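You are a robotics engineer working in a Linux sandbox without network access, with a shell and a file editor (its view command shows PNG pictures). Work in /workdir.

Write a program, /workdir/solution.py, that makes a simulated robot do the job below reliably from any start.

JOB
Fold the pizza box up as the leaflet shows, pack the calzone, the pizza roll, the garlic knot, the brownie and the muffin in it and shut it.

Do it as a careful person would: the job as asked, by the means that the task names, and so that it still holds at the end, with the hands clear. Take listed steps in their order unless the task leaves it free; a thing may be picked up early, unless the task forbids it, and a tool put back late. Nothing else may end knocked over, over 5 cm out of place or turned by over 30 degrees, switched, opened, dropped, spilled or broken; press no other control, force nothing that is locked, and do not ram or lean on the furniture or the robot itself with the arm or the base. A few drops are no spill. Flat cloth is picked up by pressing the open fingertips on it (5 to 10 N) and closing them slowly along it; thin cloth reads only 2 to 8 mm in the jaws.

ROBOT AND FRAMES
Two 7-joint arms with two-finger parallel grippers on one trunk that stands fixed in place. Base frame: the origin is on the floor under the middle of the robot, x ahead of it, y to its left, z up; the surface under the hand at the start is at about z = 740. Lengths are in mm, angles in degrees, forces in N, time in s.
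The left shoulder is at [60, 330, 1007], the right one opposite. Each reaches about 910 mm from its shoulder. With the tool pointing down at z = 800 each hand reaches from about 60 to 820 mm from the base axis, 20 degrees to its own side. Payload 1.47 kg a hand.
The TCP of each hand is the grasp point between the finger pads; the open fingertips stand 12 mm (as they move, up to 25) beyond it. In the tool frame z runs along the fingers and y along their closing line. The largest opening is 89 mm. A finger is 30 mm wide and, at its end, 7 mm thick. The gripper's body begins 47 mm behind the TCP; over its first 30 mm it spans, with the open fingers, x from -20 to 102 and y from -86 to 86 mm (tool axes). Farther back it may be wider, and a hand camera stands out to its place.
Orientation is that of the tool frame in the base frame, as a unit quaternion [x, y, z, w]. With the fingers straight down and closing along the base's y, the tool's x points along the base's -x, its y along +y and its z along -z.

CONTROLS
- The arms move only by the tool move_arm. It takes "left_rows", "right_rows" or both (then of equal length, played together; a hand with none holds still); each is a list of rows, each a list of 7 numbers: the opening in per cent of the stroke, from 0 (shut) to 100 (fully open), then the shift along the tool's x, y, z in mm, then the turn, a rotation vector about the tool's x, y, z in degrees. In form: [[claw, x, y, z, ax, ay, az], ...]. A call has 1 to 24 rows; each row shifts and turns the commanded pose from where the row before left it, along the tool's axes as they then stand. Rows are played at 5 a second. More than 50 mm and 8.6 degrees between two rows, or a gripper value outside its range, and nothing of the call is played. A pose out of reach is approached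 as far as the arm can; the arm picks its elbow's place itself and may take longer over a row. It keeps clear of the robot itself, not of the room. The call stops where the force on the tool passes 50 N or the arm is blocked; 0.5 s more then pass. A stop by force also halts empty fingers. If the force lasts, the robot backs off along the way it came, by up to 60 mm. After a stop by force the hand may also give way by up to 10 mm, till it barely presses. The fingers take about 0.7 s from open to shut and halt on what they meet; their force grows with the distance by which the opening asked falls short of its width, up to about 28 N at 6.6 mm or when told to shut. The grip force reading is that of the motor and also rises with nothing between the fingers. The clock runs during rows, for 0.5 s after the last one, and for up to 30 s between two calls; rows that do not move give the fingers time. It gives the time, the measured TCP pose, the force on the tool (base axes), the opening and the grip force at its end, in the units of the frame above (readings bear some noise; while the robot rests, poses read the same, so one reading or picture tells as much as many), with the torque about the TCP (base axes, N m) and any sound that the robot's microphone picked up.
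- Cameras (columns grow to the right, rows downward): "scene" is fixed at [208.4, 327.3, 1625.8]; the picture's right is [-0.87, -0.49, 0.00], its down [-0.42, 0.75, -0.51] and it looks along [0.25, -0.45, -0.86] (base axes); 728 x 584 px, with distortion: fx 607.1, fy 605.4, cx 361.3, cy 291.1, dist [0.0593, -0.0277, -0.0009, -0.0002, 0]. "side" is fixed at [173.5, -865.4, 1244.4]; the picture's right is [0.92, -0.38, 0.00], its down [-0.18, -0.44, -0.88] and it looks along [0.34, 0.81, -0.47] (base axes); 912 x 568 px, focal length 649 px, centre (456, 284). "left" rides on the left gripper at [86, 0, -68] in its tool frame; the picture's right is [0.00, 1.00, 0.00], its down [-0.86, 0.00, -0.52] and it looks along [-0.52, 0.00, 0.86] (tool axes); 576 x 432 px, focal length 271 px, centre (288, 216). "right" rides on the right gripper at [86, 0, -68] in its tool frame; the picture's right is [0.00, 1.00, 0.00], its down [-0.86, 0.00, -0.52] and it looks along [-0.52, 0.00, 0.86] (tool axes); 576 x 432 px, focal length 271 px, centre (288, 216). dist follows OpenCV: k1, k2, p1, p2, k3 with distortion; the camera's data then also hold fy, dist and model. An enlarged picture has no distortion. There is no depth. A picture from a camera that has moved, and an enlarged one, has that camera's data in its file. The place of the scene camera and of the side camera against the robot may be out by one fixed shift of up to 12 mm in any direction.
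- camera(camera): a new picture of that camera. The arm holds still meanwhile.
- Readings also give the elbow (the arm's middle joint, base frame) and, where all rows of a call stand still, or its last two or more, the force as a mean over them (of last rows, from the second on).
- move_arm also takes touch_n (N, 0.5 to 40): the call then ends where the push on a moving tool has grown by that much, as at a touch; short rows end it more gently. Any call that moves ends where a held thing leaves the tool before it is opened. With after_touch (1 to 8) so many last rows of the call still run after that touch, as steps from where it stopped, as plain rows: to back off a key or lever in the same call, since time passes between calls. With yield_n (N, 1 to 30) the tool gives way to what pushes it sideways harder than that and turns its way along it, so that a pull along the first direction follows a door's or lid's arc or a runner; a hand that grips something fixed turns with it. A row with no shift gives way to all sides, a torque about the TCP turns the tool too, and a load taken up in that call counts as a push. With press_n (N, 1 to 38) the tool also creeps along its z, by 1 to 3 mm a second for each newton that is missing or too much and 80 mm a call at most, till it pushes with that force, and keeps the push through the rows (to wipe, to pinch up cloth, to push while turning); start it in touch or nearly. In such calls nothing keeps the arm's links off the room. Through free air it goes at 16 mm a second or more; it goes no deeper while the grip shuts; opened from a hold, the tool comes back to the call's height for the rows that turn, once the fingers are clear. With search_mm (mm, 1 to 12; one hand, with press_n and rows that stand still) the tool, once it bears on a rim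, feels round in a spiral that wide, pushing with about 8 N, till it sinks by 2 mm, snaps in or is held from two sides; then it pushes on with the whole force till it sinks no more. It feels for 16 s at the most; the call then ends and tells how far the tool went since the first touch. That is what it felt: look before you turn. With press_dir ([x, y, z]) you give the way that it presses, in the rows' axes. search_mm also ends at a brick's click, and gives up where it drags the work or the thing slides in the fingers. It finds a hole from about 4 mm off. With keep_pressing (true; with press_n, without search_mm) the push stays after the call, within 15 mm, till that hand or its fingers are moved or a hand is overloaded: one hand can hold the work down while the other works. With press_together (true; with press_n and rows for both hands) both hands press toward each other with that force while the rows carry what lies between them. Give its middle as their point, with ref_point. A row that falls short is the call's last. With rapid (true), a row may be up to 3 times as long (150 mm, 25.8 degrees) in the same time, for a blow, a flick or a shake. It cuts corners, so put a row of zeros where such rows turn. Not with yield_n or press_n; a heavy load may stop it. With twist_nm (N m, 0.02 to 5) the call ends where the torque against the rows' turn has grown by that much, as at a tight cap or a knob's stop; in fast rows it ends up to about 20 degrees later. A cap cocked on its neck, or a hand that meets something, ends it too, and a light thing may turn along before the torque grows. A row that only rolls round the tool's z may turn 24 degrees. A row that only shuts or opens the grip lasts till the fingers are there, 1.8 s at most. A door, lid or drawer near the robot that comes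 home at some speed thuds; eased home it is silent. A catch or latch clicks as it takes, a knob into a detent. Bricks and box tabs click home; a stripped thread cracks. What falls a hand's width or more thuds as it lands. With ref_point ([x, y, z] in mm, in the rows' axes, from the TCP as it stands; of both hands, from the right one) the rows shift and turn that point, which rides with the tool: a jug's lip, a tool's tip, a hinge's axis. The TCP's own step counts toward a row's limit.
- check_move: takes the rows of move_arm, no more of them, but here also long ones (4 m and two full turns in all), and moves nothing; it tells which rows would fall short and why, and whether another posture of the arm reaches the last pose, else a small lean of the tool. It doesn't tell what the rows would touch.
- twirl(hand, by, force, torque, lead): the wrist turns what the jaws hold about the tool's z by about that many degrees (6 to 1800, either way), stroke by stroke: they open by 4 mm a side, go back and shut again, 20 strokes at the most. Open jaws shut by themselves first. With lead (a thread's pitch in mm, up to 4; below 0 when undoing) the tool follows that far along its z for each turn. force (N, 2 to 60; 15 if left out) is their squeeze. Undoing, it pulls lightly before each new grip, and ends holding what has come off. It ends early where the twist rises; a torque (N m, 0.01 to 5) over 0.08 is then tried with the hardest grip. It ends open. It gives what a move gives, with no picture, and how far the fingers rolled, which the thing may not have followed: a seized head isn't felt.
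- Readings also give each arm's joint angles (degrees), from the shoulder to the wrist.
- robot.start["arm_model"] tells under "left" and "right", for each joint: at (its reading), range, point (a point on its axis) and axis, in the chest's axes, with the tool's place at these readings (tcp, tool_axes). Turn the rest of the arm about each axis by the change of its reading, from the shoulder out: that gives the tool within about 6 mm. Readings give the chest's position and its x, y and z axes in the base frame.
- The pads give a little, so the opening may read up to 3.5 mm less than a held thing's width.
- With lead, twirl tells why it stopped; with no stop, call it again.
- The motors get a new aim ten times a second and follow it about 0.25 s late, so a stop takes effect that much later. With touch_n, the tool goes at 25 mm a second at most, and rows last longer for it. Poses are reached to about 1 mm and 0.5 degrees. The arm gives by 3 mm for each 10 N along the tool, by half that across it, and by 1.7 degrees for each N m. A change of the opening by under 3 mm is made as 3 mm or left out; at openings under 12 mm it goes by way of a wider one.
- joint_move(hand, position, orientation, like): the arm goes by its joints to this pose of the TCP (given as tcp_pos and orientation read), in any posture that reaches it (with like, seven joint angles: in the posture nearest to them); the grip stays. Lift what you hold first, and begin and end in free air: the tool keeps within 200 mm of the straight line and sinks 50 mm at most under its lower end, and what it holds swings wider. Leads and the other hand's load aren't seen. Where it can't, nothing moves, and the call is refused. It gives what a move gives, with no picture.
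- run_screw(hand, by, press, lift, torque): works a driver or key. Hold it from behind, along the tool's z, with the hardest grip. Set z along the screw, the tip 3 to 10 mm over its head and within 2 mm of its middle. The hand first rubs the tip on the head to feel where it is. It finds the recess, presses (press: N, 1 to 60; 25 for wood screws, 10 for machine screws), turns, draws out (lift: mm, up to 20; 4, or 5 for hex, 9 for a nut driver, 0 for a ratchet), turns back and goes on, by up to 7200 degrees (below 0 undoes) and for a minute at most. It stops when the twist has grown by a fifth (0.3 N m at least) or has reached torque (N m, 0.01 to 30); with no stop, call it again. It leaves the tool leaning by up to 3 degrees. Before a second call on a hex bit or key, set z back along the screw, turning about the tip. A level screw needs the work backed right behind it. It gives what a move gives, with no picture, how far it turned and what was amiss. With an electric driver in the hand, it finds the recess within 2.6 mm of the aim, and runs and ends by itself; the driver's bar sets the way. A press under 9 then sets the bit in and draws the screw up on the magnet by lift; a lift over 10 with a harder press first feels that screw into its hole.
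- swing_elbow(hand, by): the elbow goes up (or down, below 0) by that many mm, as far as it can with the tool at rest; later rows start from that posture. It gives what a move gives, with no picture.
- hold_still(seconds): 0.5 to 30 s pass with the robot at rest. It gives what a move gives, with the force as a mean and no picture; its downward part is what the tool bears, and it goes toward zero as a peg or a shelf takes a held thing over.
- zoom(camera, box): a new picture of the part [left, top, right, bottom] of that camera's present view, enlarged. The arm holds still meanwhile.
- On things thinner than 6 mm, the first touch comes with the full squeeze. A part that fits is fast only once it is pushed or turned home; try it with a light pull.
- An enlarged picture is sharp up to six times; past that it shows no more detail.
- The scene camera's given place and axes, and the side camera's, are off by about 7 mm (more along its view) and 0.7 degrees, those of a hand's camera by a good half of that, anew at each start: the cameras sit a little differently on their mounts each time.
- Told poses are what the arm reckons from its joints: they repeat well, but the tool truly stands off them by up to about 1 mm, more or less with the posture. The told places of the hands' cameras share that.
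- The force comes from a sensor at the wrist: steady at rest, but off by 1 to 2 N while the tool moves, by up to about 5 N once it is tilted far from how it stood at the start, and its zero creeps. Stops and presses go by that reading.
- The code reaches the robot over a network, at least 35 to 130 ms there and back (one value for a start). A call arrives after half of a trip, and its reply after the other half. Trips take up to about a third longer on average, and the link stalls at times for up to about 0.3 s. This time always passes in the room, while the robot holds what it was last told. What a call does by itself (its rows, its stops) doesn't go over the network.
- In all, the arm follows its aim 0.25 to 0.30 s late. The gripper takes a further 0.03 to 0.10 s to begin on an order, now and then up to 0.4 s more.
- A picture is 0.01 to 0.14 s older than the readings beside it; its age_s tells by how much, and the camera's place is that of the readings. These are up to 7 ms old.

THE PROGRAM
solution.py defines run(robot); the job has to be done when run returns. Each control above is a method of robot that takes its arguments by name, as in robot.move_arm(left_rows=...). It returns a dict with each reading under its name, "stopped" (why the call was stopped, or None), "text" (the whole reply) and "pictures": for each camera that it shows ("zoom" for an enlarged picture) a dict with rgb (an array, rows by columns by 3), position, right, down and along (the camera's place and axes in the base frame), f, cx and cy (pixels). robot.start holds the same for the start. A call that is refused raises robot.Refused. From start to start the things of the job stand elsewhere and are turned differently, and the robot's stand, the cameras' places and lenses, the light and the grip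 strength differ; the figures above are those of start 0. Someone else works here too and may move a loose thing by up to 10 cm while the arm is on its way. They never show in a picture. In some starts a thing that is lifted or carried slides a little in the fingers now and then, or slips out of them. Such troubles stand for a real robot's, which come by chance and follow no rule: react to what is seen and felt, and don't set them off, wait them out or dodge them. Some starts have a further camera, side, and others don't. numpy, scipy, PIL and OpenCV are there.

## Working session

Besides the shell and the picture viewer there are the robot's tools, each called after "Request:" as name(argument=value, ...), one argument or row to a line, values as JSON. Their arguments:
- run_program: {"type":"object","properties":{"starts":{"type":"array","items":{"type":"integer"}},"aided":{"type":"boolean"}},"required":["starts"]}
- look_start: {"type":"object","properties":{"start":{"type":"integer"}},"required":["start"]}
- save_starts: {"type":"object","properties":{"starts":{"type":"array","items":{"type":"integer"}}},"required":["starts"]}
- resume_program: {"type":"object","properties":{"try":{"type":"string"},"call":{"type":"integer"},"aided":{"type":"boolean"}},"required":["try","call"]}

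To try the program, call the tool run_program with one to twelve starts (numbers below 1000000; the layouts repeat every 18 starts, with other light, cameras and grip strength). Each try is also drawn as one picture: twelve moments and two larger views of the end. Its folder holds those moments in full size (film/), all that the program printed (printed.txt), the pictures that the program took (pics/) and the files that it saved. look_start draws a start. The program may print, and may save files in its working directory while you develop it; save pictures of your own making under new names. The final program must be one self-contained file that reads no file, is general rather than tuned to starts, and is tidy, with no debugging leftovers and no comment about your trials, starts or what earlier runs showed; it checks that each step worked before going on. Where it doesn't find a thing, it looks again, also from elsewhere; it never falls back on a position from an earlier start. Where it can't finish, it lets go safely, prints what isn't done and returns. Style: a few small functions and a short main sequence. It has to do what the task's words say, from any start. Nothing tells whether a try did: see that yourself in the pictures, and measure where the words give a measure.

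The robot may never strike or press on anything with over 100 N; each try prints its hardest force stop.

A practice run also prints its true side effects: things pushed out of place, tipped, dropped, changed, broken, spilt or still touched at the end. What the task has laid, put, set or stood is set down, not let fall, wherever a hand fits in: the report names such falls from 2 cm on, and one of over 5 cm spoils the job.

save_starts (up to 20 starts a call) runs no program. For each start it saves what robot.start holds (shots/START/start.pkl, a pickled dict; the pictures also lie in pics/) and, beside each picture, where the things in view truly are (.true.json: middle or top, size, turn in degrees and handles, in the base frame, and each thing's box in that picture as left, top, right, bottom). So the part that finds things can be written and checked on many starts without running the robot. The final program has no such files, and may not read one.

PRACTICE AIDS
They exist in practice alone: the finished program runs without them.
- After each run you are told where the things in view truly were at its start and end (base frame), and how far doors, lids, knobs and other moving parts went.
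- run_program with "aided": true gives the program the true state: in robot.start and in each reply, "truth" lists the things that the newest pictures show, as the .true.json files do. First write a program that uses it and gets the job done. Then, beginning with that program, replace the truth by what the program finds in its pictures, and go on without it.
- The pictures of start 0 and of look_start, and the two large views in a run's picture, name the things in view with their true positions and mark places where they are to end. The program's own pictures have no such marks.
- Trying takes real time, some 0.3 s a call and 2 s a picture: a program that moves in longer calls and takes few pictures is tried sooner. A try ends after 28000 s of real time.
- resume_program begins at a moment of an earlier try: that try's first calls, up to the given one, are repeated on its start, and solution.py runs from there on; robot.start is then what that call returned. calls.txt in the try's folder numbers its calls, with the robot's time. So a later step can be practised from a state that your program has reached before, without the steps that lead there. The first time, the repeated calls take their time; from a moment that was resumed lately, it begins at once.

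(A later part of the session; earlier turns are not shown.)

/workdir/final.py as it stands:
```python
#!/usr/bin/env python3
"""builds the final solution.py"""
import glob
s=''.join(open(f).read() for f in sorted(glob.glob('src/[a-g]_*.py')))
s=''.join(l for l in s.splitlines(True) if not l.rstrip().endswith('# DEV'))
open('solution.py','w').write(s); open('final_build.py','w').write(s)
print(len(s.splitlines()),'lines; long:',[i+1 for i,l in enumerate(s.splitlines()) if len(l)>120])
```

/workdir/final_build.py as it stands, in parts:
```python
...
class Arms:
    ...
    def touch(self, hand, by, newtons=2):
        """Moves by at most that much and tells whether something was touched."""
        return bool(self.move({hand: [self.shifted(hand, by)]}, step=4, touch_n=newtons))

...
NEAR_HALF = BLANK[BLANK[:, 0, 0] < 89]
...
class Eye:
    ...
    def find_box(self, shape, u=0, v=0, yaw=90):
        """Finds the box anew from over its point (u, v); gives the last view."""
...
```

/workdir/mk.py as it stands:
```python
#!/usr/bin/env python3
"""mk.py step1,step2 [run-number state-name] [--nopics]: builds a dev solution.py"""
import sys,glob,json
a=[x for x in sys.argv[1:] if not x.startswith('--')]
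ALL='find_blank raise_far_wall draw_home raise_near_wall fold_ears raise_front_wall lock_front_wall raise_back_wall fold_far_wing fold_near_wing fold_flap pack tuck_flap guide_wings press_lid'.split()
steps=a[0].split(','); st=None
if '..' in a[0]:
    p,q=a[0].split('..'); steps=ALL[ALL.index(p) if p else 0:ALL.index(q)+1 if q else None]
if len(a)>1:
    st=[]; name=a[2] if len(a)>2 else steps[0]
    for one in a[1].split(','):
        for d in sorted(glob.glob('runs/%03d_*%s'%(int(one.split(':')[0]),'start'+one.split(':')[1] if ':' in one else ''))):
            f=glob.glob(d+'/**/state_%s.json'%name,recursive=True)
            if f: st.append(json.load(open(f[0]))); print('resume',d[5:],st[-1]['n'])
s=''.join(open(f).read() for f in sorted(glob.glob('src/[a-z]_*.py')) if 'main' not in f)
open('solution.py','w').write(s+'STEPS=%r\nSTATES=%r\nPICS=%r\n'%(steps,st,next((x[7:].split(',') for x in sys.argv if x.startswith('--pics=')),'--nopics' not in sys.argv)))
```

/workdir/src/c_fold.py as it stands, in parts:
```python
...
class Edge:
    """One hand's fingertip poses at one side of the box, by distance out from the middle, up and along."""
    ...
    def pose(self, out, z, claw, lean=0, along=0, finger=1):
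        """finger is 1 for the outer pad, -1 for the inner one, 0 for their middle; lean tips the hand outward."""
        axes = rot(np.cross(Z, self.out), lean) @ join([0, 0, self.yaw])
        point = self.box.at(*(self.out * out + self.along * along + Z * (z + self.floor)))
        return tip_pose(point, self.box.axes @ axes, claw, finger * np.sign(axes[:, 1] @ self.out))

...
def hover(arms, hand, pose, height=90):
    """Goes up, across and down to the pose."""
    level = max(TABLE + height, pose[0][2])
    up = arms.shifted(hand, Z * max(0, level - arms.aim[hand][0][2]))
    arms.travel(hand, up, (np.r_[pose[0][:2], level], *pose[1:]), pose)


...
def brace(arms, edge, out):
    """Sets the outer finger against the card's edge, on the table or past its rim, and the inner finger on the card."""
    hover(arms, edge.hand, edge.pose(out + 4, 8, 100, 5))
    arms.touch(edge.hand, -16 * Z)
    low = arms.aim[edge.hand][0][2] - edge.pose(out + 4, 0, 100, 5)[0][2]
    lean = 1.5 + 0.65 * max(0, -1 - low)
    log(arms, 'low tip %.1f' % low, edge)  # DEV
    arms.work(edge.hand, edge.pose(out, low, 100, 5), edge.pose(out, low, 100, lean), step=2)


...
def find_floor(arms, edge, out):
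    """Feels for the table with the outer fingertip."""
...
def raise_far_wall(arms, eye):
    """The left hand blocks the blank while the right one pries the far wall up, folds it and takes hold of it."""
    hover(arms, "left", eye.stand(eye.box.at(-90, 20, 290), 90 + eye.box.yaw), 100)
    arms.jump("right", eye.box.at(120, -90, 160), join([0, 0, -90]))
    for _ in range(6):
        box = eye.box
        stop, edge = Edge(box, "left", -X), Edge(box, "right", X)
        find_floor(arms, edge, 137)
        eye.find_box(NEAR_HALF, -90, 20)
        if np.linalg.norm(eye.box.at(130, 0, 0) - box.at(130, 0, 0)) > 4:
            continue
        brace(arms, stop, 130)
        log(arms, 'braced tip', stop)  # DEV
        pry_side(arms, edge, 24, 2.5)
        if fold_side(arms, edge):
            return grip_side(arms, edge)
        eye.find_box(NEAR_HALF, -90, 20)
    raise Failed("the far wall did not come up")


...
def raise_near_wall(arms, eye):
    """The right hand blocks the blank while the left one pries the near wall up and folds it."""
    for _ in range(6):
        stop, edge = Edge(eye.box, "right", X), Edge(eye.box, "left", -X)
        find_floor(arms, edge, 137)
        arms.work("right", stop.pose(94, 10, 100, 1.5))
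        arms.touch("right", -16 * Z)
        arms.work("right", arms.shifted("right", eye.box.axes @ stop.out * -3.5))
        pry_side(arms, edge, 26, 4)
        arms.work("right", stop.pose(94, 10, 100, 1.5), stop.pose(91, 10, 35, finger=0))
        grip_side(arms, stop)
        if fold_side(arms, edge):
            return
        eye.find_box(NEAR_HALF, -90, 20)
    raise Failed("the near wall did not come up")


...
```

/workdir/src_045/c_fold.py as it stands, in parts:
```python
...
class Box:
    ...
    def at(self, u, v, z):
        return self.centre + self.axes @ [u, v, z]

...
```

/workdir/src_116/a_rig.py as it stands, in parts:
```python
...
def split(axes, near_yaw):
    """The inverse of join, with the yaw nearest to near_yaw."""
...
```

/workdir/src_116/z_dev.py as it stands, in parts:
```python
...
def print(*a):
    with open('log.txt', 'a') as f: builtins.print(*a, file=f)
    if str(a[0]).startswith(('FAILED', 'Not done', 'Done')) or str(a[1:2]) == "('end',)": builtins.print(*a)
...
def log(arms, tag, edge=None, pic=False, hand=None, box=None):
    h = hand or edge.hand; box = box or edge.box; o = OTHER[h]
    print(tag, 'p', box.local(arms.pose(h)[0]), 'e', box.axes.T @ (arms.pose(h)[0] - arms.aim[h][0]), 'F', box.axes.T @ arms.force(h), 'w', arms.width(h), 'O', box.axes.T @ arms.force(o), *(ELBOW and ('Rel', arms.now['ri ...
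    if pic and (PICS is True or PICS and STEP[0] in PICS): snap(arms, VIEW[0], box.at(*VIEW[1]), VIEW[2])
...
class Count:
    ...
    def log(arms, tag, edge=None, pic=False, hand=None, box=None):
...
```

```bash
cd /workdir && python3 - <<'P'
import glob,re,numpy as np
S=[];F=[];sh=[]
for f in sorted(glob.glob('runs/1[0-2]*/log.txt')):
    t=open(f).read()
    if '== find_blank' not in t or '== raise_far_wall' not in t: continue
    s=re.findall(r"survey .*share ([\d.]+).*array\(\[([^\]]*)\]",t)
    part=t.split('== raise_far_wall')[1]
    g=re.findall(r"find .*share ([\d.]+).*array\(\[([^\]]*)\]",part)
    if s and g:
        S.append([float(x) for x in s[-1][1].split(',')]);F.append([float(x) for x in g[0][1].split(',')]); sh.append((float(g[0][0]),f[5:17]))
S=np.array(S);F=np.array(F)
print(len(S));print(S.mean(0),S.std(0),np.abs(S).max(0));print(np.median(F,0),np.percentile(np.abs(F),[50,90,95,100],axis=0))
print(sorted(sh)[:12])
P
cat src/a_rig.py | sed -n 1,260p
```

```text
35
[0.28571429 0.43428571 0.04285714] [1.16279045 0.65724223 0.28110569] [2.7 1.6 0.7]
[-1.1 -0.5  0.1] [[1.1  0.6  0.3 ]
 [1.9  1.52 0.5 ]
 [1.96 1.66 0.6 ]
 [3.2  1.8  0.7 ]]
[(0.24, '116_start220'), (0.25, '121_start220'), (0.26, '125_start220'), (0.28, '113_start220'), (0.29, '125_start184'), (0.3, '125_start202'), (0.32, '121_start238'), (0.32, '125_start238'), (0.36, '108_start220'), (0.46, '125_start231'), (0.47, '116_start213'), (0.48, '116_start221')]
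"""Folds a pizza box from its flat blank, packs five pieces of food and shuts the lid."""
import re
from collections import namedtuple
from contextlib import suppress
from functools import cached_property

import cv2
import numpy as np
from scipy import ndimage, optimize
from scipy.spatial.transform import Rotation

X, Y, Z = np.eye(3)
DOWN = np.diag([-1.0, 1.0, -1.0])
HANDS = ("left", "right")
SHOULDER = {"left": np.array([60.0, 330.0]), "right": np.array([60.0, -330.0])}
MID_YAW = {"left": 130, "right": -120}
MM_PER_CLAW = 0.887
TABLE = 740.0
OUT_OF_REACH = "out of reach"


class Failed(Exception):
    """A step could not be done."""


# ---------------------------------------------------------------- arms

def rot(axis, degrees):
    return Rotation.from_rotvec(np.asarray(axis, float) * degrees, degrees=True).as_matrix()


def cos_sin(degrees):
    return np.cos(np.radians(degrees)), np.sin(np.radians(degrees))


def join(angles):
    """Tool axes from [swing about x, swing about y, yaw], all zero when pointing down."""
    return rot([angles[0], angles[1], 0], 1) @ rot(Z, angles[2]) @ DOWN


def split(axes, near_yaw):
    """The inverse of join, with the yaw nearest to near_yaw."""
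    normal = np.cross(-Z, axes[:, 2])
    size = np.linalg.norm(normal)
    swing = normal / max(size, 1e-12) * np.degrees(np.arctan2(size, -axes[2, 2]))
    flat = rot(swing, -1) @ axes @ DOWN
    yaw = np.degrees(np.arctan2(flat[1, 0], flat[0, 0]))
    return np.r_[swing[:2], (yaw - near_yaw + 180) % 360 - 180 + near_yaw]


def tip_pose(point, axes, claw, finger=0):
    """Pose that puts the fingertips' middle (finger 0) or one pad's end (finger +-1, along tool y) at point."""
    beyond = np.interp(claw, [0, 12, 25, 50, 75, 100], [24.4, 25.1, 25.0, 23.5, 19.5, 12.2])
    return np.asarray(point) - axes @ [0, finger * claw * MM_PER_CLAW / 2, beyond], axes, claw


class Arms:
    """Moves the hands through poses (position, axes, claw) given in the base frame."""

    def __init__(self, robot):
        self.robot = robot
        self.now, self.clicks = dict(robot.start), 0
        self.aim = {h: (*self.pose(h), min(100.0, self.width(h) / MM_PER_CLAW)) for h in HANDS}

    def call(self, name, **arguments):
        reply = getattr(self.robot, name)(**arguments)
        self.now.update(reply)
        self.clicks += bool(re.search("heard:.*click", reply["text"]))
        return reply

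    def pose(self, hand):
        axes = Rotation.from_quat(self.now[hand + "_orientation"]).as_matrix()
        return np.array(self.now[hand + "_tcp_pos"], float), axes

    def force(self, hand):
        return np.array(self.now[hand + "_ft_force"], float)

    def width(self, hand):
        return self.now[hand + "_gripper_width"]

    def is_at(self, hand, goal):
        position, axes = self.pose(hand)
        turn_left = np.degrees(Rotation.from_matrix(axes.T @ goal[1]).magnitude())
        return np.linalg.norm(position - goal[0]) < 3.5 and turn_left < 1.5

    def sync(self, hand):
        self.aim[hand] = (*self.pose(hand), self.aim[hand][2])

    def row_ends(self, ways, step, turn):
        """Cuts the ways into rows, the same number for each hand."""
        ends = {h: [self.aim[h]] for h in ways}
        for goals in zip(*ways.values()):
            legs, count = {}, 1
            for hand, (position, axes, claw) in zip(ways, goals):
                here = ends[hand][-1]
                first, last = split(here[1], MID_YAW[hand]), split(axes, MID_YAW[hand])
                if abs(last[2] - first[2]) > 335:
                    last = split(axes, first[2])
                legs[hand] = np.r_[here[0], first, here[2]], np.r_[position, last, claw]
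                change = np.abs(legs[hand][1] - legs[hand][0])
                rows = max(np.linalg.norm(change[:3]) / step, (np.hypot(*change[3:5]) + change[5]) / turn)
                count = max(count, int(np.ceil(rows - 1e-6)))
            for hand, (first, last) in legs.items():
                ends[hand] += [(s[:3], join(s[3:6]), s[6]) for s in np.linspace(first, last, count + 1)[1:]]
        return ends

    def move(self, ways, step=30, turn=8, **options):
        """Plays one way (a list of poses) per hand; returns why it was stopped, or None."""
        ends = self.row_ends(ways, step, turn)
        for begin in range(0, min(map(len, ends.values())) - 1, 24):
            parts = {h: poses[begin:begin + 25] for h, poses in ends.items()}
            rows = {h + "_rows": [row(a, b) for a, b in zip(p, p[1:])] for h, p in parts.items()}
            reply = self.call("move_arm", **rows, **options)
            self.aim.update({h: poses[-1] for h, poses in parts.items()})
            stopped = reply["stopped"] or OUT_OF_REACH * (OUT_OF_REACH in reply["text"])
            if stopped:
                at = begin + int((re.findall(r"row (\d+)", stopped) or [1])[0])
                self.aim = {h: (*self.pose(h), (ends[h][at] if h in ends else self.aim[h])[2]) for h in HANDS}
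                if "left the tool" not in stopped:
                    return stopped
                return self.move({h: poses[max(1, at - 1):] for h, poses in ends.items()}, step, turn, **options)
        return None

    def work(self, hand, *poses, step=12):
        """A move in touch with the work."""
        stopped = self.move({hand: poses}, step)
        if stopped:
            raise Failed(f"the {hand} hand was stopped: {stopped}")

    def travel(self, hand, *poses, step=40):
        """A move through free air that is checked for having arrived."""
        for way in (poses, poses[-2:], poses[-1:]):
            stopped = self.move({hand: way}, step)
            if stopped not in (None, OUT_OF_REACH):
                raise Failed(f"the {hand} hand was stopped: {stopped}")
            if not self.is_at(hand, poses[-1]):
                print('   settle', hand, self.pose(hand)[0] - poses[-1][0])  # DEV
                self.call("hold_still", seconds=1)
            if self.is_at(hand, poses[-1]):
                return
            print('SHORT', hand, self.pose(hand)[0] - poses[-1][0], self.now[hand + '_joint angles'])  # DEV
            self.sync(hand)
        raise Failed(f"the {hand} hand does not reach {np.round(poses[-1][0])}")

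    def pinch(self, hand, what, *poses, step=12, within=(1.5, 7)):
        """A move with the hand shut that is checked by the opening for holding card at its end."""
        self.work(hand, *poses, step=step)
        if not within[0] < self.width(hand) < within[1]:
            raise Failed(f"the {hand} hand has no hold of {what}")

    def shifted(self, hand, by=(0, 0, 0), claw=None):
        position, axes, now = self.aim[hand]
        return position + by, axes, now if claw is None else claw

    def touch(self, hand, by, newtons=2):
        """Moves by at most that much and tells whether something was touched."""
        return bool(self.move({hand: [self.shifted(hand, by)]}, step=4, touch_n=newtons))

    def swing_elbow(self, hand, height):
        """Lowers the elbow to that height, out of the other arm's way."""
        over = self.now[hand + "_elbow"][2] - height
        print('   elbow', self.now[hand + "_elbow"])  # DEV
        if over > 20:
            self.call("swing_elbow", hand=hand, by=-over)
            print('   elbow', self.now[hand + "_elbow"], self.now[hand + '_joint angles'])  # DEV

    def jump(self, hand, position, axes):
        """Goes there by the joints, the left elbow up and the right one out, so that the arms clear each other."""
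        reach = np.asarray(position)[:2] - SHOULDER[hand]
        azimuth, yaw = np.degrees(np.arctan2(reach[1], reach[0])), split(axes, MID_YAW[hand])[2]
        if hand == "left":
            like = [-azimuth, 0, 0, 110, 0, 70, yaw - azimuth - 180]
        else:
            like = [azimuth - 66, 59, 74, 118, -67, 63, azimuth - yaw - 137]
        try:
            self.call("joint_move", hand=hand, position=[float(x) for x in position],
                      orientation=Rotation.from_matrix(axes).as_quat().tolist(),
                      like=np.clip(like, -170, 170).tolist())
            self.sync(hand)
        except self.robot.Refused:
            print('   jump refused', hand, position)  # DEV
            self.travel(hand, (np.array(position, float), axes, self.aim[hand][2]))


def row(start, end):
    turn = Rotation.from_matrix(start[1].T @ end[1]).as_rotvec(degrees=True)
    return [float(x) for x in (end[2], *start[1].T @ (end[0] - start[0]), *turn)]
```

```bash
cd /workdir && python3 - <<'P'
p='src/c_fold.py'; s=open(p).read()
s=s.replace('''    hover(arms, edge.hand, edge.pose(out + 4, 8, 100, 5))
    arms.touch(edge.hand, -16 * Z)
    low = arms.aim[edge.hand][0][2] - edge.pose(out + 4, 0, 100, 5)[0][2]
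''','''    hover(arms, edge.hand, edge.pose(out + 6, 8, 100, 5))
    arms.touch(edge.hand, -16 * Z)
    low = arms.aim[edge.hand][0][2] - edge.pose(out, 0, 100, 5)[0][2]
''')
s=s.replace('''        box = eye.box
        stop, edge = Edge(box, "left", -X), Edge(box, "right", X)
        find_floor(arms, edge, 137)
        eye.find_box(NEAR_HALF, -90, 20)
        if np.linalg.norm(eye.box.at(130, 0, 0) - box.at(130, 0, 0)) > 4:
            continue
        brace(arms, stop, 130)
        log(arms, 'braced tip', stop)  # DEV
''','''        edge = Edge(eye.box, "right", X)
        find_floor(arms, edge, 137)
        eye.find_box(NEAR_HALF, -90, 20)
        if np.linalg.norm(eye.box.at(130, 0, 0) - edge.box.at(130, 0, 0)) > 4:
            continue
        brace(arms, Edge(eye.box, "left", -X), 129)
        log(arms, 'braced tip', Edge(eye.box, "left", -X))  # DEV
''')
open(p,'w').write(s)
P
./mk.py ..draw_home --nopics; grep -h -A3 "braced" runs/125_start{184,202,206,220,231}/log.txt | cut -c1-160
```

```text
braced tip p [-85.7   0.1  11.6] e [1.  0.1 1.5] F [ 0.4 -0.7  2.4] w 88.7 O [-0.5 -0.3  0.8]
arc 1.3 p [101.3  -1.   26.5] e [ 7.1 -1.   1.8] F [11.2 -0.8 -0.5] w 55.8 O [-6.8  0.6 11.4]
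arc 6.7 p [98.6 -1.6 31.9] e [ 7.6 -1.6  1.4] F [13.2 -1.1 -1.7] w 55.8 O [-8.8  1.  11.8]
arc 12.5 p [95.9 -1.7 38.8] e [ 7.7 -1.7  2. ] F [14.4 -1.1 -1.3] w 56.1 O [-10.3   1.2  11.9]
--
braced tip p [-85.7  -0.1  11.2] e [ 1.  -0.1  1. ] F [-0.1  0.3  2.6] w 88.8 O [ 0.1 -0.  -0.3]
arc 0.9 p [100.1  -1.5  26. ] e [ 5.9 -1.5  1.4] F [11.3 -0.4 -0.5] w 54.8 O [-7.1  1.  10.3]
arc 6.3 p [97.4 -1.9 31.4] e [ 6.3 -1.9  1. ] F [13.1 -0.8 -1.8] w 55.1 O [-9.2  1.3 10.5]
arc 11.6 p [95.9 -2.5 37.8] e [ 7.6 -2.5  1. ] F [14.4 -1.1 -2.1] w 55.4 O [-10.6   1.5  10.6]
--
braced tip p [-85.8   0.2  13.8] e [0.2 0.2 0.3] F [-0.6  0.1  1.6] w 88.8 O [-0.3  0.1  0.6]
arc 1.3 p [102.1  -3.3  26.6] e [ 7.9 -3.3  1.8] F [13.   0.2 -0.7] w 55.2 O [-7.5  1.5 12. ]
arc 7.1 p [100.1  -3.7  32.4] e [ 9.1 -3.7  1.8] F [15.2  0.3 -1.4] w 55.7 O [-9.2  1.5 12.9]
arc 12.9 p [98.6 -4.2 39.3] e [10.  -4.2  2.4] F [16.8 -0.7 -1. ] w 55.9 O [-11.6   2.   13.8]
--
braced tip p [-87.   -0.4  10.6] e [-0.3 -0.4  0.6] F [-0.6  0.4  2.1] w 89.0 O [-0.2 -0.1  0.4]
arc 1.4 p [100.   -0.8  26. ] e [ 5.8 -0.8  1.9] F [11.1 -0.1  0. ] w 55.7 O [-7.   0.5  9.7]
arc 6.8 p [97.6 -1.3 31.4] e [ 6.5 -1.3  1.5] F [12.2 -0.1 -1.8] w 55.7 O [-8.9  0.9 10. ]
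arc 12.1 p [95.3 -1.5 37.8] e [ 7.1 -1.5  1.6] F [13.8 -0.3 -2.3] w 56.0 O [-10.8   1.4  10.5]
--
braced tip p [-86.2  -0.1  13.5] e [-0.2 -0.1  0.1] F [-0.  -0.3  0.6] w 88.8 O [-0.1  0.2 -0.1]
arc 0.8 p [102.1  -1.4  25.8] e [ 7.8 -1.4  1.3] F [13.3  0.6 -0.2] w 55.7 O [-7.3  0.8 12.7]
arc 5.9 p [100.1  -1.5  30.9] e [ 9.  -1.5  0.6] F [14.7 -0.1 -1.4] w 55.7 O [-8.9  1.2 13.5]
arc 12.1 p [98.4 -1.5 38.2] e [ 9.7 -1.5  1.5] F [16.2  0.4 -1.4] w 55.9 O [-11.5   1.   14.5]
```

```bash
cd /workdir && ./final.py && cp -r src src_126 && cp solution.py final_126.py && python3 -c "import solution" && wc -l solution.py && grep -n "DEV\|log(" solution.py | head
```

```text
1080 lines; long: []
1080 solution.py
234:        return np.log(cv2.GaussianBlur(self.picture["rgb"].astype(np.float32), (0, 0), 1.0) + 4)
247:        """log(red / green) and log(green / blue) at these points, which do not change with the light's strength."""
```

Request:
run_program(
  starts=[245,246,247,248,249,250,251,252,253,254,255,256],
)

```text
start 245: the program ran to its end; ended at 691 s after 345 calls; force stops 0; side effects: none; picture: runs/126_start245/film.png
truly, at the start (base frame, mm): pizza box middle [474.0, -133.0, 741.0], turned 159.0 degrees; calzone middle [302.0, 183.0, 764.0], turned -71.0 degrees; pizza box inside top [474.0, -134.0, 743.0], turned 159.0 degrees; pizza roll middle [398.0, 219.0, 763.0], turned -71.0 degrees; garlic knot middle [495.0, 252.0, 763.0], turned -71.0 degrees; brownie middle [373.0, 134.0, 763.0], turned -71.0 degrees; muffin middle [469.0, 167.0, 766.0], turned -71.0 degrees; bread board middle [410.0, 185.0, 746.0], turned -71.0 degrees; pizza box right side middle [371.0, -93.0, 741.0], turned to 0.0 degrees (shut 90.0, open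 0.0); pizza box right back ear middle [330.0, -201.0, 741.0], turned to 0.0 degrees (shut 90.0, open 0.0); pizza box right front ear middle [413.0, 17.0, 741.0], turned to -0.0 degrees (shut 90.0, open 0.0); pizza box back wall middle [433.0, -241.0, 741.0], turned to -0.0 degrees (shut 90.0, open 0.0); pizza box front wall middle [515.0, -24.0, 741.0], turned to -0.0 degrees (shut 90.0, open 0.0); pizza box inner wall middle [533.0, 22.0, 741.0], turned to 0.0 degrees (shut 90.0, open 0.0); pizza box wall top middle [524.0, -1.0, 741.0], turned to 0.0 degrees (shut 90.0, open 0.0); dishtowel middle [677.0, 156.0, 768.0], its own corners [[634.0, 176.0, 741.0], [664.0, 237.0, 766.0], [632.0, 220.0, 768.0], [717.0, 38.0, 754.0]], 16% lying open
truly, at the end (base frame, mm): pizza box middle [413.0, -75.0, 741.0], turned 174.0 degrees; calzone middle [414.0, -71.0, 755.0], turned 173.0 degrees; pizza box inside top [413.0, -77.0, 743.0], turned 174.0 degrees; pizza roll middle [368.0, -120.0, 754.0], turned -90.0 degrees; garlic knot middle [448.0, -129.0, 754.0], turned -91.0 degrees; brownie middle [457.0, -31.0, 754.0], turned -96.0 degrees; muffin middle [377.0, -24.0, 757.0], turned -85.0 degrees; pizza box wall top middle [423.0, 15.0, 786.0], turned to 74.0 degrees (shut 90.0, open 0.0); pizza box lid middle [412.0, -80.0, 783.0], turned to 90.4 degrees (shut 90.0, open 0.0); pizza box left back ear middle [467.0, -172.0, 763.0], turned to 90.6 degrees (shut 90.0, open 0.0); pizza box left lid wing middle [497.0, -87.0, 766.0], turned to 87.3 degrees (shut 90.0, open 0.0); pizza box left side middle [502.0, -85.0, 763.0], turned to 89.1 degrees (shut 90.0, open 0.0); pizza box lid flap middle [422.0, 4.0, 765.0], turned to 103.4 degrees (shut 90.0, open 0.0);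 pizza box inner wall middle [423.0, 12.0, 765.0], turned to 104.7 degrees (shut 90.0, open 0.0); pizza box front wall middle [423.0, 19.0, 763.0], turned to 89.6 degrees (shut 90.0, open 0.0); pizza box right front ear middle [361.0, 22.0, 763.0], turned to 89.6 degrees (shut 90.0, open 0.0)
truly, parts that move: pizza box right side turns from 90 (shut) to 0 (open) degrees: 0 at the start, 0 to 136.9 on the way, 88.4 at the end; pizza box right back ear turns from 90 (shut) to 0 (open) degrees: 0 at the start, -3.6 to 157.4 on the way, 90 at the end; pizza box right front ear turns from 90 (shut) to 0 (open) degrees: -0 at the start, -3.4 to 157.6 on the way, 89.6 at the end; pizza box back wall turns from 90 (shut) to 0 (open) degrees: -0 at the start, -0.2 to 90.6 on the way, 90.5 at the end; pizza box front wall turns from 90 (shut) to 0 (open) degrees: -0 at the start, -0.3 to 90.7 on the way, 89.6 at the end; pizza box inner wall turns from 90 (shut) to 0 (open) degrees: 0 at the start, -2.4 to 131.1 on the way, 104.7 at the end; pizza box wall top turns from 90 (shut) to 0 (open) degrees: 0 at the start, 0 to 81 on the way, 74 at the end; pizza box lid flap turns from 90 (shut) to 0 (open) degrees: 0 at the start, 0 to 172 on the way, 103.4 at the end
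Done: the box is folded, packed and shut.

start 246: the program ran to its end; ended at 642 s after 304 calls; force stops 0; side effects: none; picture: runs/126_start246/film.png
truly, at the start (base frame, mm): pizza box middle [486.0, -98.0, 741.0], turned 175.0 degrees; calzone middle [319.0, 189.0, 764.0], turned -85.0 degrees; pizza box inside top [486.0, -99.0, 743.0], turned 175.0 degrees; pizza roll middle [420.0, 201.0, 763.0], turned -85.0 degrees; garlic knot middle [522.0, 210.0, 763.0], turned -85.0 degrees; brownie middle [375.0, 125.0, 763.0], turned -85.0 degrees; muffin middle [477.0, 133.0, 766.0], turned -85.0 degrees; pizza box right side middle [376.0, -87.0, 741.0], turned to 0.0 degrees (shut 90.0, open 0.0); pizza box back wall middle [475.0, -213.0, 741.0], turned to -0.0 degrees (shut 90.0, open 0.0); pizza box front wall middle [497.0, 18.0, 741.0], turned to -0.0 degrees (shut 90.0, open 0.0); pizza box right back ear middle [365.0, -202.0, 741.0], turned to 0.0 degrees (shut 90.0, open 0.0); pizza box right front ear middle [387.0, 30.0, 741.0], turned to -0.0 degrees (shut 90.0, open 0.0); pizza box left side middle [596.0, -108.0, 741.0], turned to 0.0 degrees (shut 90.0, open 0.0); pizza box wall top middle [499.0, 43.0, 741.0], turned to 0.0 degrees (shut 90.0, open 0.0); bread board middle [423.0, 165.0, 746.0], turned -85.0 degrees; dishtowel middle [677.0, 156.0, 768.0], its own corners [[634.0, 176.0, 741.0], [664.0, 237.0, 766.0], [632.0, 220.0, 768.0], [717.0, 38.0, 754.0]], 16% lying open
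truly, at the end (base frame, mm): pizza box middle [410.0, -77.0, 741.0], turned 174.0 degrees; calzone middle [411.0, -75.0, 755.0], turned 174.0 degrees; pizza box inside top [410.0, -78.0, 743.0], turned 174.0 degrees; pizza roll middle [367.0, -124.0, 754.0], turned -105.0 degrees; garlic knot middle [445.0, -130.0, 754.0], turned -110.0 degrees; brownie middle [455.0, -37.0, 754.0], turned -96.0 degrees; muffin middle [377.0, -27.0, 757.0], turned -107.0 degrees; pizza box wall top middle [420.0, 14.0, 786.0], turned to 73.3 degrees (shut 90.0, open 0.0); pizza box lid middle [409.0, -81.0, 782.0], turned to 91.1 degrees (shut 90.0, open 0.0); pizza box left back ear middle [464.0, -174.0, 763.0], turned to 90.0 degrees (shut 90.0, open 0.0); pizza box left lid wing middle [494.0, -88.0, 765.0], turned to 87.4 degrees (shut 90.0, open 0.0); pizza box left side middle [499.0, -87.0, 763.0], turned to 89.1 degrees (shut 90.0, open 0.0); pizza box inner wall middle [419.0, 10.0, 765.0], turned to 105.4 degrees (shut 90.0, open 0.0); pizza box lid flap middle [419.0, 3.0, 763.0], turned to 103.4 degrees (shut 90.0, open 0.0); pizza box front wall middle [420.0, 17.0, 763.0], turned to 89.6 degrees (shut 90.0, open 0.0); pizza box left front ear middle [482.0, 7.0, 763.0], turned to 89.6 degrees (shut 90.0, open 0.0)
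truly, parts that move: pizza box right side turns from 90 (shut) to 0 (open) degrees: 0 at the start, 0 to 137.6 on the way, 88.4 at the end; pizza box back wall turns from 90 (shut) to 0 (open) degrees: -0 at the start, -0.1 to 90.6 on the way, 90.2 at the end; pizza box front wall turns from 90 (shut) to 0 (open) degrees: -0 at the start, -0.3 to 90.7 on the way, 89.6 at the end; pizza box right back ear turns from 90 (shut) to 0 (open) degrees: 0 at the start, -4.7 to 156.4 on the way, 89.7 at the end; pizza box right front ear turns from 90 (shut) to 0 (open) degrees: -0 at the start, -4.5 to 157.6 on the way, 89.6 at the end; pizza box left side turns from 90 (shut) to 0 (open) degrees: 0 at the start, 0 to 136.6 on the way, 89.1 at the end; pizza box wall top turns from 90 (shut) to 0 (open) degrees: 0 at the start, 0 to 80.6 on the way, 73.3 at the end; pizza box lid flap turns from 90 (shut) to 0 (open) degrees: 0 at the start, 0 to 172 on the way, 103.4 at the end
Done: the box is folded, packed and shut.

start 247: the program ran to its end; ended at 679 s after 336 calls; force stops 0; side effects: none; picture: runs/126_start247/film.png
truly, at the start (base frame, mm): pizza box middle [430.0, -129.0, 741.0], turned -161.0 degrees; calzone middle [334.0, 202.0, 764.0], turned -93.0 degrees; pizza box inside top [431.0, -131.0, 743.0], turned -161.0 degrees; pizza roll middle [436.0, 199.0, 763.0], turned -93.0 degrees; garlic knot middle [538.0, 193.0, 763.0], turned -93.0 degrees; brownie middle [381.0, 130.0, 763.0], turned -93.0 degrees; muffin middle [483.0, 124.0, 766.0], turned -93.0 degrees; pizza box left side middle [535.0, -94.0, 741.0], turned to 0.0 degrees (shut 90.0, open 0.0); pizza box front wall middle [393.0, -19.0, 741.0], turned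 to -0.0 degrees (shut 90.0, open 0.0); pizza box wall top middle [385.0, 4.0, 741.0], turned to 0.0 degrees (shut 90.0, open 0.0); pizza box left front ear middle [497.0, 18.0, 741.0], turned to -0.0 degrees (shut 90.0, open 0.0); pizza box inner wall middle [377.0, 28.0, 741.0], turned to 0.0 degrees (shut 90.0, open 0.0); pizza box back wall middle [467.0, -239.0, 741.0], turned to -0.0 degrees (shut 90.0, open 0.0); pizza box right side middle [325.0, -164.0, 741.0], turned to 0.0 degrees (shut 90.0, open 0.0); pizza box left back ear middle [571.0, -203.0, 741.0], turned to 0.0 degrees (shut 90.0, open 0.0); pizza box right front ear middle [288.0, -52.0, 741.0], turned to -0.0 degrees (shut 90.0, open 0.0)
truly, at the end (base frame, mm): pizza box middle [406.0, -76.0, 741.0], turned 174.0 degrees; calzone middle [409.0, -73.0, 755.0], turned 175.0 degrees; pizza box inside top [406.0, -77.0, 743.0], turned 174.0 degrees; pizza roll middle [364.0, -122.0, 754.0], turned -126.0 degrees; garlic knot middle [442.0, -127.0, 754.0], turned -112.0 degrees; brownie middle [373.0, -27.0, 754.0], turned -95.0 degrees; muffin middle [447.0, -31.0, 757.0], turned -113.0 degrees; pizza box wall top middle [415.0, 15.0, 785.0], turned to 76.0 degrees (shut 90.0, open 0.0); pizza box lid middle [406.0, -80.0, 783.0], turned to 90.6 degrees (shut 90.0, open 0.0); pizza box left back ear middle [462.0, -172.0, 763.0], turned to 90.4 degrees (shut 90.0, open 0.0); pizza box left lid wing middle [491.0, -86.0, 766.0], turned to 87.4 degrees (shut 90.0, open 0.0); pizza box left side middle [495.0, -85.0, 763.0], turned to 89.1 degrees (shut 90.0, open 0.0); pizza box lid flap middle [414.0, 4.0, 764.0], turned to 103.4 degrees (shut 90.0, open 0.0); pizza box inner wall middle [415.0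, 11.0, 765.0], turned to 102.7 degrees (shut 90.0, open 0.0); pizza box front wall middle [415.0, 18.0, 763.0], turned to 89.5 degrees (shut 90.0, open 0.0); pizza box left front ear middle [477.0, 9.0, 763.0], turned to 89.6 degrees (shut 90.0, open 0.0)
truly, parts that move: pizza box left side turns from 90 (shut) to 0 (open) degrees: 0 at the start, 0 to 135.6 on the way, 89.1 at the end; pizza box front wall turns from 90 (shut) to 0 (open) degrees: -0 at the start, -0.3 to 90.7 on the way, 89.5 at the end; pizza box wall top turns from 90 (shut) to 0 (open) degrees: 0 at the start, 0 to 82.2 on the way, 76 at the end; pizza box left front ear turns from 90 (shut) to 0 (open) degrees: -0 at the start, -2.5 to 157.1 on the way, 89.6 at the end; pizza box inner wall turns from 90 (shut) to 0 (open) degrees: 0 at the start, -3.5 to 128.7 on the way, 102.7 at the end; pizza box back wall turns from 90 (shut) to 0 (open) degrees: -0 at the start, -0.7 to 90.6 on the way, 89.7 at the end; pizza box right side turns from 90 (shut) to 0 (open) degrees: 0 at the start, 0 to 136.9 on the way, 88.5 at the end; pizza box left back ear turns from 90 (shut) to 0 (open) degrees: 0 at the start, -2.4 to 159.8 on the way, 90.4 at the end
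Done: the box is folded, packed and shut.

start 248: the program ran to its end; ended at 715 s after 346 calls; force stops 0; side effects: none; picture: runs/126_start248/film.png
truly, at the start (base frame, mm): pizza box middle [438.0, -112.0, 741.0], turned 158.0 degrees; calzone middle [317.0, 218.0, 764.0], turned -94.0 degrees; pizza box inside top [437.0, -114.0, 743.0], turned 158.0 degrees; pizza roll middle [419.0, 215.0, 763.0], turned -94.0 degrees; garlic knot middle [520.0, 209.0, 763.0], turned -94.0 degrees; brownie middle [363.0, 147.0, 763.0], turned -94.0 degrees; muffin middle [465.0, 140.0, 766.0], turned -94.0 degrees; pizza box left side middle [541.0, -154.0, 741.0], turned to 0.0 degrees (shut 90.0, open 0.0); pizza box front wall middle [482.0, -5.0, 741.0], turned to -0.0 degrees (shut 90.0, open 0.0); pizza box back wall middle [394.0, -220.0, 741.0], turned to -0.0 degrees (shut 90.0, open 0.0); pizza box right side middle [335.0, -71.0, 741.0], turned to 0.0 degrees (shut 90.0, open 0.0); pizza box wall top middle [491.0, 18.0, 741.0], turned to 0.0 degrees (shut 90.0, open 0.0); pizza box left front ear middle [585.0, -45.0, 741.0], turned to -0.0 degrees (shut 90.0, open 0.0); pizza box left back ear middle [497.0, -261.0, 741.0], turned to 0.0 degrees (shut 90.0, open 0.0); pizza box inner wall middle [500.0, 41.0, 741.0], turned to 0.0 degrees (shut 90.0, open 0.0); pizza box right front ear middle [380.0, 38.0, 741.0], turned to -0.0 degrees (shut 90.0, open 0.0)
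truly, at the end (base frame, mm): pizza box middle [406.0, -76.0, 741.0], turned 174.0 degrees; calzone middle [406.0, -72.0, 755.0], turned 174.0 degrees; pizza box inside top [406.0, -78.0, 743.0], turned 174.0 degrees; pizza roll middle [364.0, -122.0, 754.0], turned -114.0 degrees; garlic knot middle [442.0, -132.0, 754.0], turned -94.0 degrees; brownie middle [450.0, -35.0, 754.0], turned -95.0 degrees; muffin middle [373.0, -25.0, 757.0], turned -113.0 degrees; pizza box wall top middle [415.0, 14.0, 786.0], turned to 74.0 degrees (shut 90.0, open 0.0); pizza box lid middle [406.0, -81.0, 782.0], turned to 91.1 degrees (shut 90.0, open 0.0); pizza box left back ear middle [462.0, -173.0, 763.0], turned to 90.0 degrees (shut 90.0, open 0.0); pizza box left lid wing middle [491.0, -87.0, 765.0], turned to 87.4 degrees (shut 90.0, open 0.0); pizza box left side middle [495.0, -85.0, 763.0], turned to 89.1 degrees (shut 90.0, open 0.0); pizza box inner wall middle [415.0, 10.0, 765.0], turned to 104.7 degrees (shut 90.0, open 0.0); pizza box lid flap middle [414.0, 3.0, 763.0], turned to 103.4 degrees (shut 90.0, open 0.0); pizza box front wall middle [416.0, 17.0, 763.0], turned to 89.6 degrees (shut 90.0, open 0.0); pizza box left front ear middle [477.0, 8.0, 763.0], turned to 89.6 degrees (shut 90.0, open 0.0)
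truly, parts that move: pizza box left side turns from 90 (shut) to 0 (open) degrees: 0 at the start, 0 to 136.5 on the way, 89.1 at the end; pizza box front wall turns from 90 (shut) to 0 (open) degrees: -0 at the start, -0.3 to 90.7 on the way, 89.6 at the end; pizza box back wall turns from 90 (shut) to 0 (open) degrees: -0 at the start, -0.5 to 90.6 on the way, 90.5 at the end; pizza box right side turns from 90 (shut) to 0 (open) degrees: 0 at the start, 0 to 137.4 on the way, 88.4 at the end; pizza box wall top turns from 90 (shut) to 0 (open) degrees: 0 at the start, 0 to 80.8 on the way, 74 at the end; pizza box left front ear turns from 90 (shut) to 0 (open) degrees: -0 at the start, -4.3 to 159.4 on the way, 89.6 at the end; pizza box left back ear turns from 90 (shut) to 0 (open) degrees: 0 at the start, -4.3 to 159.6 on the way, 90 at the end; pizza box inner wall turns from 90 (shut) to 0 (open) degrees: 0 at the start, -4 to 129.2 on the way, 104.7 at the end
Done: the box is folded, packed and shut.

start 249: the program ran to its end; ended at 642 s after 309 calls; force stops 0; side effects: none; picture: runs/126_start249/film.png
truly, at the start (base frame, mm): pizza box middle [364.0, -138.0, 741.0], turned 165.0 degrees; calzone middle [302.0, 192.0, 764.0], turned -85.0 degrees; pizza box inside top [363.0, -140.0, 743.0], turned 165.0 degrees; pizza roll middle [403.0, 204.0, 763.0], turned -85.0 degrees; garlic knot middle [505.0, 212.0, 763.0], turned -85.0 degrees; brownie middle [359.0, 128.0, 763.0], turned -85.0 degrees; muffin middle [460.0, 136.0, 766.0], turned -85.0 degrees; pizza box left front ear middle [501.0, -52.0, 741.0], turned to -0.0 degrees (shut 90.0, open 0.0); pizza box front wall middle [393.0, -26.0, 741.0], turned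 to -0.0 degrees (shut 90.0, open 0.0); pizza box left side middle [471.0, -166.0, 741.0], turned to 0.0 degrees (shut 90.0, open 0.0); pizza box wall top middle [400.0, -2.0, 741.0], turned to -0.0 degrees (shut 90.0, open 0.0); pizza box inner wall middle [406.0, 22.0, 741.0], turned to 0.0 degrees (shut 90.0, open 0.0); bread board middle [406.0, 168.0, 746.0], turned -85.0 degrees; pizza box right front ear middle [287.0, 4.0, 741.0], turned to 0.0 degrees (shut 90.0, open 0.0); pizza box left back ear middle [441.0, -277.0, 741.0], turned to 0.0 degrees (shut 90.0, open 0.0); pizza box right side middle [257.0, -110.0, 741.0], turned to 0.0 degrees (shut 90.0, open 0.0)
truly, at the end (base frame, mm): pizza box middle [405.0, -74.0, 741.0], turned 175.0 degrees; calzone middle [403.0, -70.0, 755.0], turned 175.0 degrees; pizza box inside top [405.0, -76.0, 743.0], turned 175.0 degrees; pizza roll middle [360.0, -122.0, 754.0], turned -104.0 degrees; garlic knot middle [438.0, -126.0, 754.0], turned -108.0 degrees; brownie middle [446.0, -32.0, 754.0], turned -95.0 degrees; muffin middle [368.0, -25.0, 757.0], turned -106.0 degrees; pizza box wall top middle [413.0, 16.0, 785.0], turned to 75.5 degrees (shut 90.0, open 0.0); pizza box lid middle [404.0, -79.0, 781.0], turned to 91.5 degrees (shut 90.0, open 0.0); pizza box left back ear middle [461.0, -170.0, 763.0], turned to 90.4 degrees (shut 90.0, open 0.0); pizza box left lid wing middle [489.0, -84.0, 765.0], turned to 87.4 degrees (shut 90.0, open 0.0); pizza box left side middle [494.0, -83.0, 763.0], turned to 89.2 degrees (shut 90.0, open 0.0); pizza box inner wall middle [413.0, 12.0, 765.0], turned to 103.3 degrees (shut 90.0, open 0.0); pizza box lid flap middle [412.0, 5.0, 761.0], turned to 103.3 degrees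 (shut 90.0, open 0.0); pizza box front wall middle [413.0, 19.0, 763.0], turned to 89.5 degrees (shut 90.0, open 0.0); pizza box left front ear middle [475.0, 10.0, 763.0], turned to 89.6 degrees (shut 90.0, open 0.0)
truly, parts that move: pizza box left front ear turns from 90 (shut) to 0 (open) degrees: -0 at the start, -2.3 to 159.8 on the way, 89.6 at the end; pizza box front wall turns from 90 (shut) to 0 (open) degrees: -0 at the start, -0.3 to 90.7 on the way, 89.5 at the end; pizza box left side turns from 90 (shut) to 0 (open) degrees: 0 at the start, 0 to 135.5 on the way, 89.2 at the end; pizza box wall top turns from 90 (shut) to 0 (open) degrees: -0 at the start, -0 to 81.5 on the way, 75.5 at the end; pizza box inner wall turns from 90 (shut) to 0 (open) degrees: 0 at the start, -3 to 130.8 on the way, 103.3 at the end; pizza box right front ear turns from 90 (shut) to 0 (open) degrees: 0 at the start, -5 to 156.4 on the way, 89.6 at the end; pizza box left back ear turns from 90 (shut) to 0 (open) degrees: 0 at the start, -2.3 to 159.6 on the way, 90.4 at the end; pizza box right side turns from 90 (shut) to 0 (open) degrees: 0 at the start, 0 to 137.9 on the way, 88.5 at the end
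Done: the box is folded, packed and shut.

start 250: the program ran to its end; ended at 661 s after 317 calls; force stops 0; side effects: none; picture: runs/126_start250/film.png
truly, at the start (base frame, mm): pizza box middle [397.0, -127.0, 741.0], turned 165.0 degrees; calzone middle [320.0, 193.0, 764.0], turned -93.0 degrees; pizza box inside top [397.0, -129.0, 743.0], turned 165.0 degrees; pizza roll middle [422.0, 191.0, 763.0], turned -93.0 degrees; garlic knot middle [524.0, 186.0, 763.0], turned -93.0 degrees; brownie middle [368.0, 122.0, 763.0], turned -93.0 degrees; muffin middle [470.0, 117.0, 766.0], turned -93.0 degrees; pizza box front wall middle [428.0, -16.0, 741.0], turned to -0.0 degrees (shut 90.0, open 0.0); pizza box left side middle [504.0, -157.0, 741.0], turned to 0.0 degrees (shut 90.0, open 0.0); pizza box left front ear middle [535.0, -43.0, 741.0], turned to -0.0 degrees (shut 90.0, open 0.0); pizza box wall top middle [435.0, 8.0, 741.0], turned to 0.0 degrees (shut 90.0, open 0.0); pizza box inner wall middle [441.0, 32.0, 741.0], turned to 0.0 degrees (shut 90.0, open 0.0); pizza box right side middle [291.0, -98.0, 741.0], turned to 0.0 degrees (shut 90.0, open 0.0); pizza box right front ear middle [322.0, 16.0, 741.0], turned to -0.0 degrees (shut 90.0, open 0.0); pizza box back wall middle [367.0, -239.0, 741.0], turned to -0.0 degrees (shut 90.0, open 0.0); pizza box left back ear middle [473.0, -268.0, 741.0], turned to 0.0 degrees (shut 90.0, open 0.0)
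truly, at the end (base frame, mm): pizza box middle [408.0, -78.0, 741.0], turned 169.0 degrees; calzone middle [408.0, -77.0, 755.0], turned 170.0 degrees; pizza box inside top [408.0, -80.0, 743.0], turned 169.0 degrees; pizza roll middle [361.0, -119.0, 754.0], turned -118.0 degrees; garlic knot middle [439.0, -136.0, 754.0], turned -116.0 degrees; brownie middle [376.0, -27.0, 754.0], turned -101.0 degrees; muffin middle [455.0, -42.0, 757.0], turned -118.0 degrees; pizza box wall top middle [426.0, 11.0, 785.0], turned to 74.3 degrees (shut 90.0, open 0.0); pizza box lid middle [407.0, -83.0, 781.0], turned to 91.6 degrees (shut 90.0, open 0.0); pizza box left lid wing middle [492.0, -97.0, 764.0], turned to 87.4 degrees (shut 90.0, open 0.0); pizza box left side middle [496.0, -95.0, 763.0], turned to 89.2 degrees (shut 90.0, open 0.0); pizza box left back ear middle [455.0, -179.0, 763.0], turned to 90.5 degrees (shut 90.0, open 0.0); pizza box inner wall middle [425.0, 7.0, 765.0], turned to 104.4 degrees (shut 90.0, open 0.0); pizza box lid flap middle [423.0, 0.0, 761.0], turned to 103.3 degrees (shut 90.0, open 0.0); pizza box front wall middle [426.0, 14.0, 763.0], turned to 89.6 degrees (shut 90.0, open 0.0); pizza box right front ear middle [364.0, 23.0, 763.0], turned to 89.6 degrees (shut 90.0, open 0.0)
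truly, parts that move: pizza box front wall turns from 90 (shut) to 0 (open) degrees: -0 at the start, -0.3 to 90.7 on the way, 89.6 at the end; pizza box left side turns from 90 (shut) to 0 (open) degrees: 0 at the start, 0 to 136.4 on the way, 89.2 at the end; pizza box left front ear turns from 90 (shut) to 0 (open) degrees: -0 at the start, -4.2 to 157.5 on the way, 89.6 at the end; pizza box wall top turns from 90 (shut) to 0 (open) degrees: 0 at the start, 0 to 81.1 on the way, 74.3 at the end; pizza box inner wall turns from 90 (shut) to 0 (open) degrees: 0 at the start, -4.1 to 129.4 on the way, 104.4 at the end; pizza box right side turns from 90 (shut) to 0 (open) degrees: 0 at the start, 0 to 137.9 on the way, 89.2 at the end; pizza box right front ear turns from 90 (shut) to 0 (open) degrees: -0 at the start, -4.9 to 157.7 on the way, 89.6 at the end; pizza box back wall turns from 90 (shut) to 0 (open) degrees: -0 at the start, -0.1 to 86.6 on the way, 86.6 at the end
Done: the box is folded, packed and shut.

start 251: the program ran to its end; ended at 649 s after 306 calls; force stops 0; side effects: none; picture: runs/126_start251/film.png
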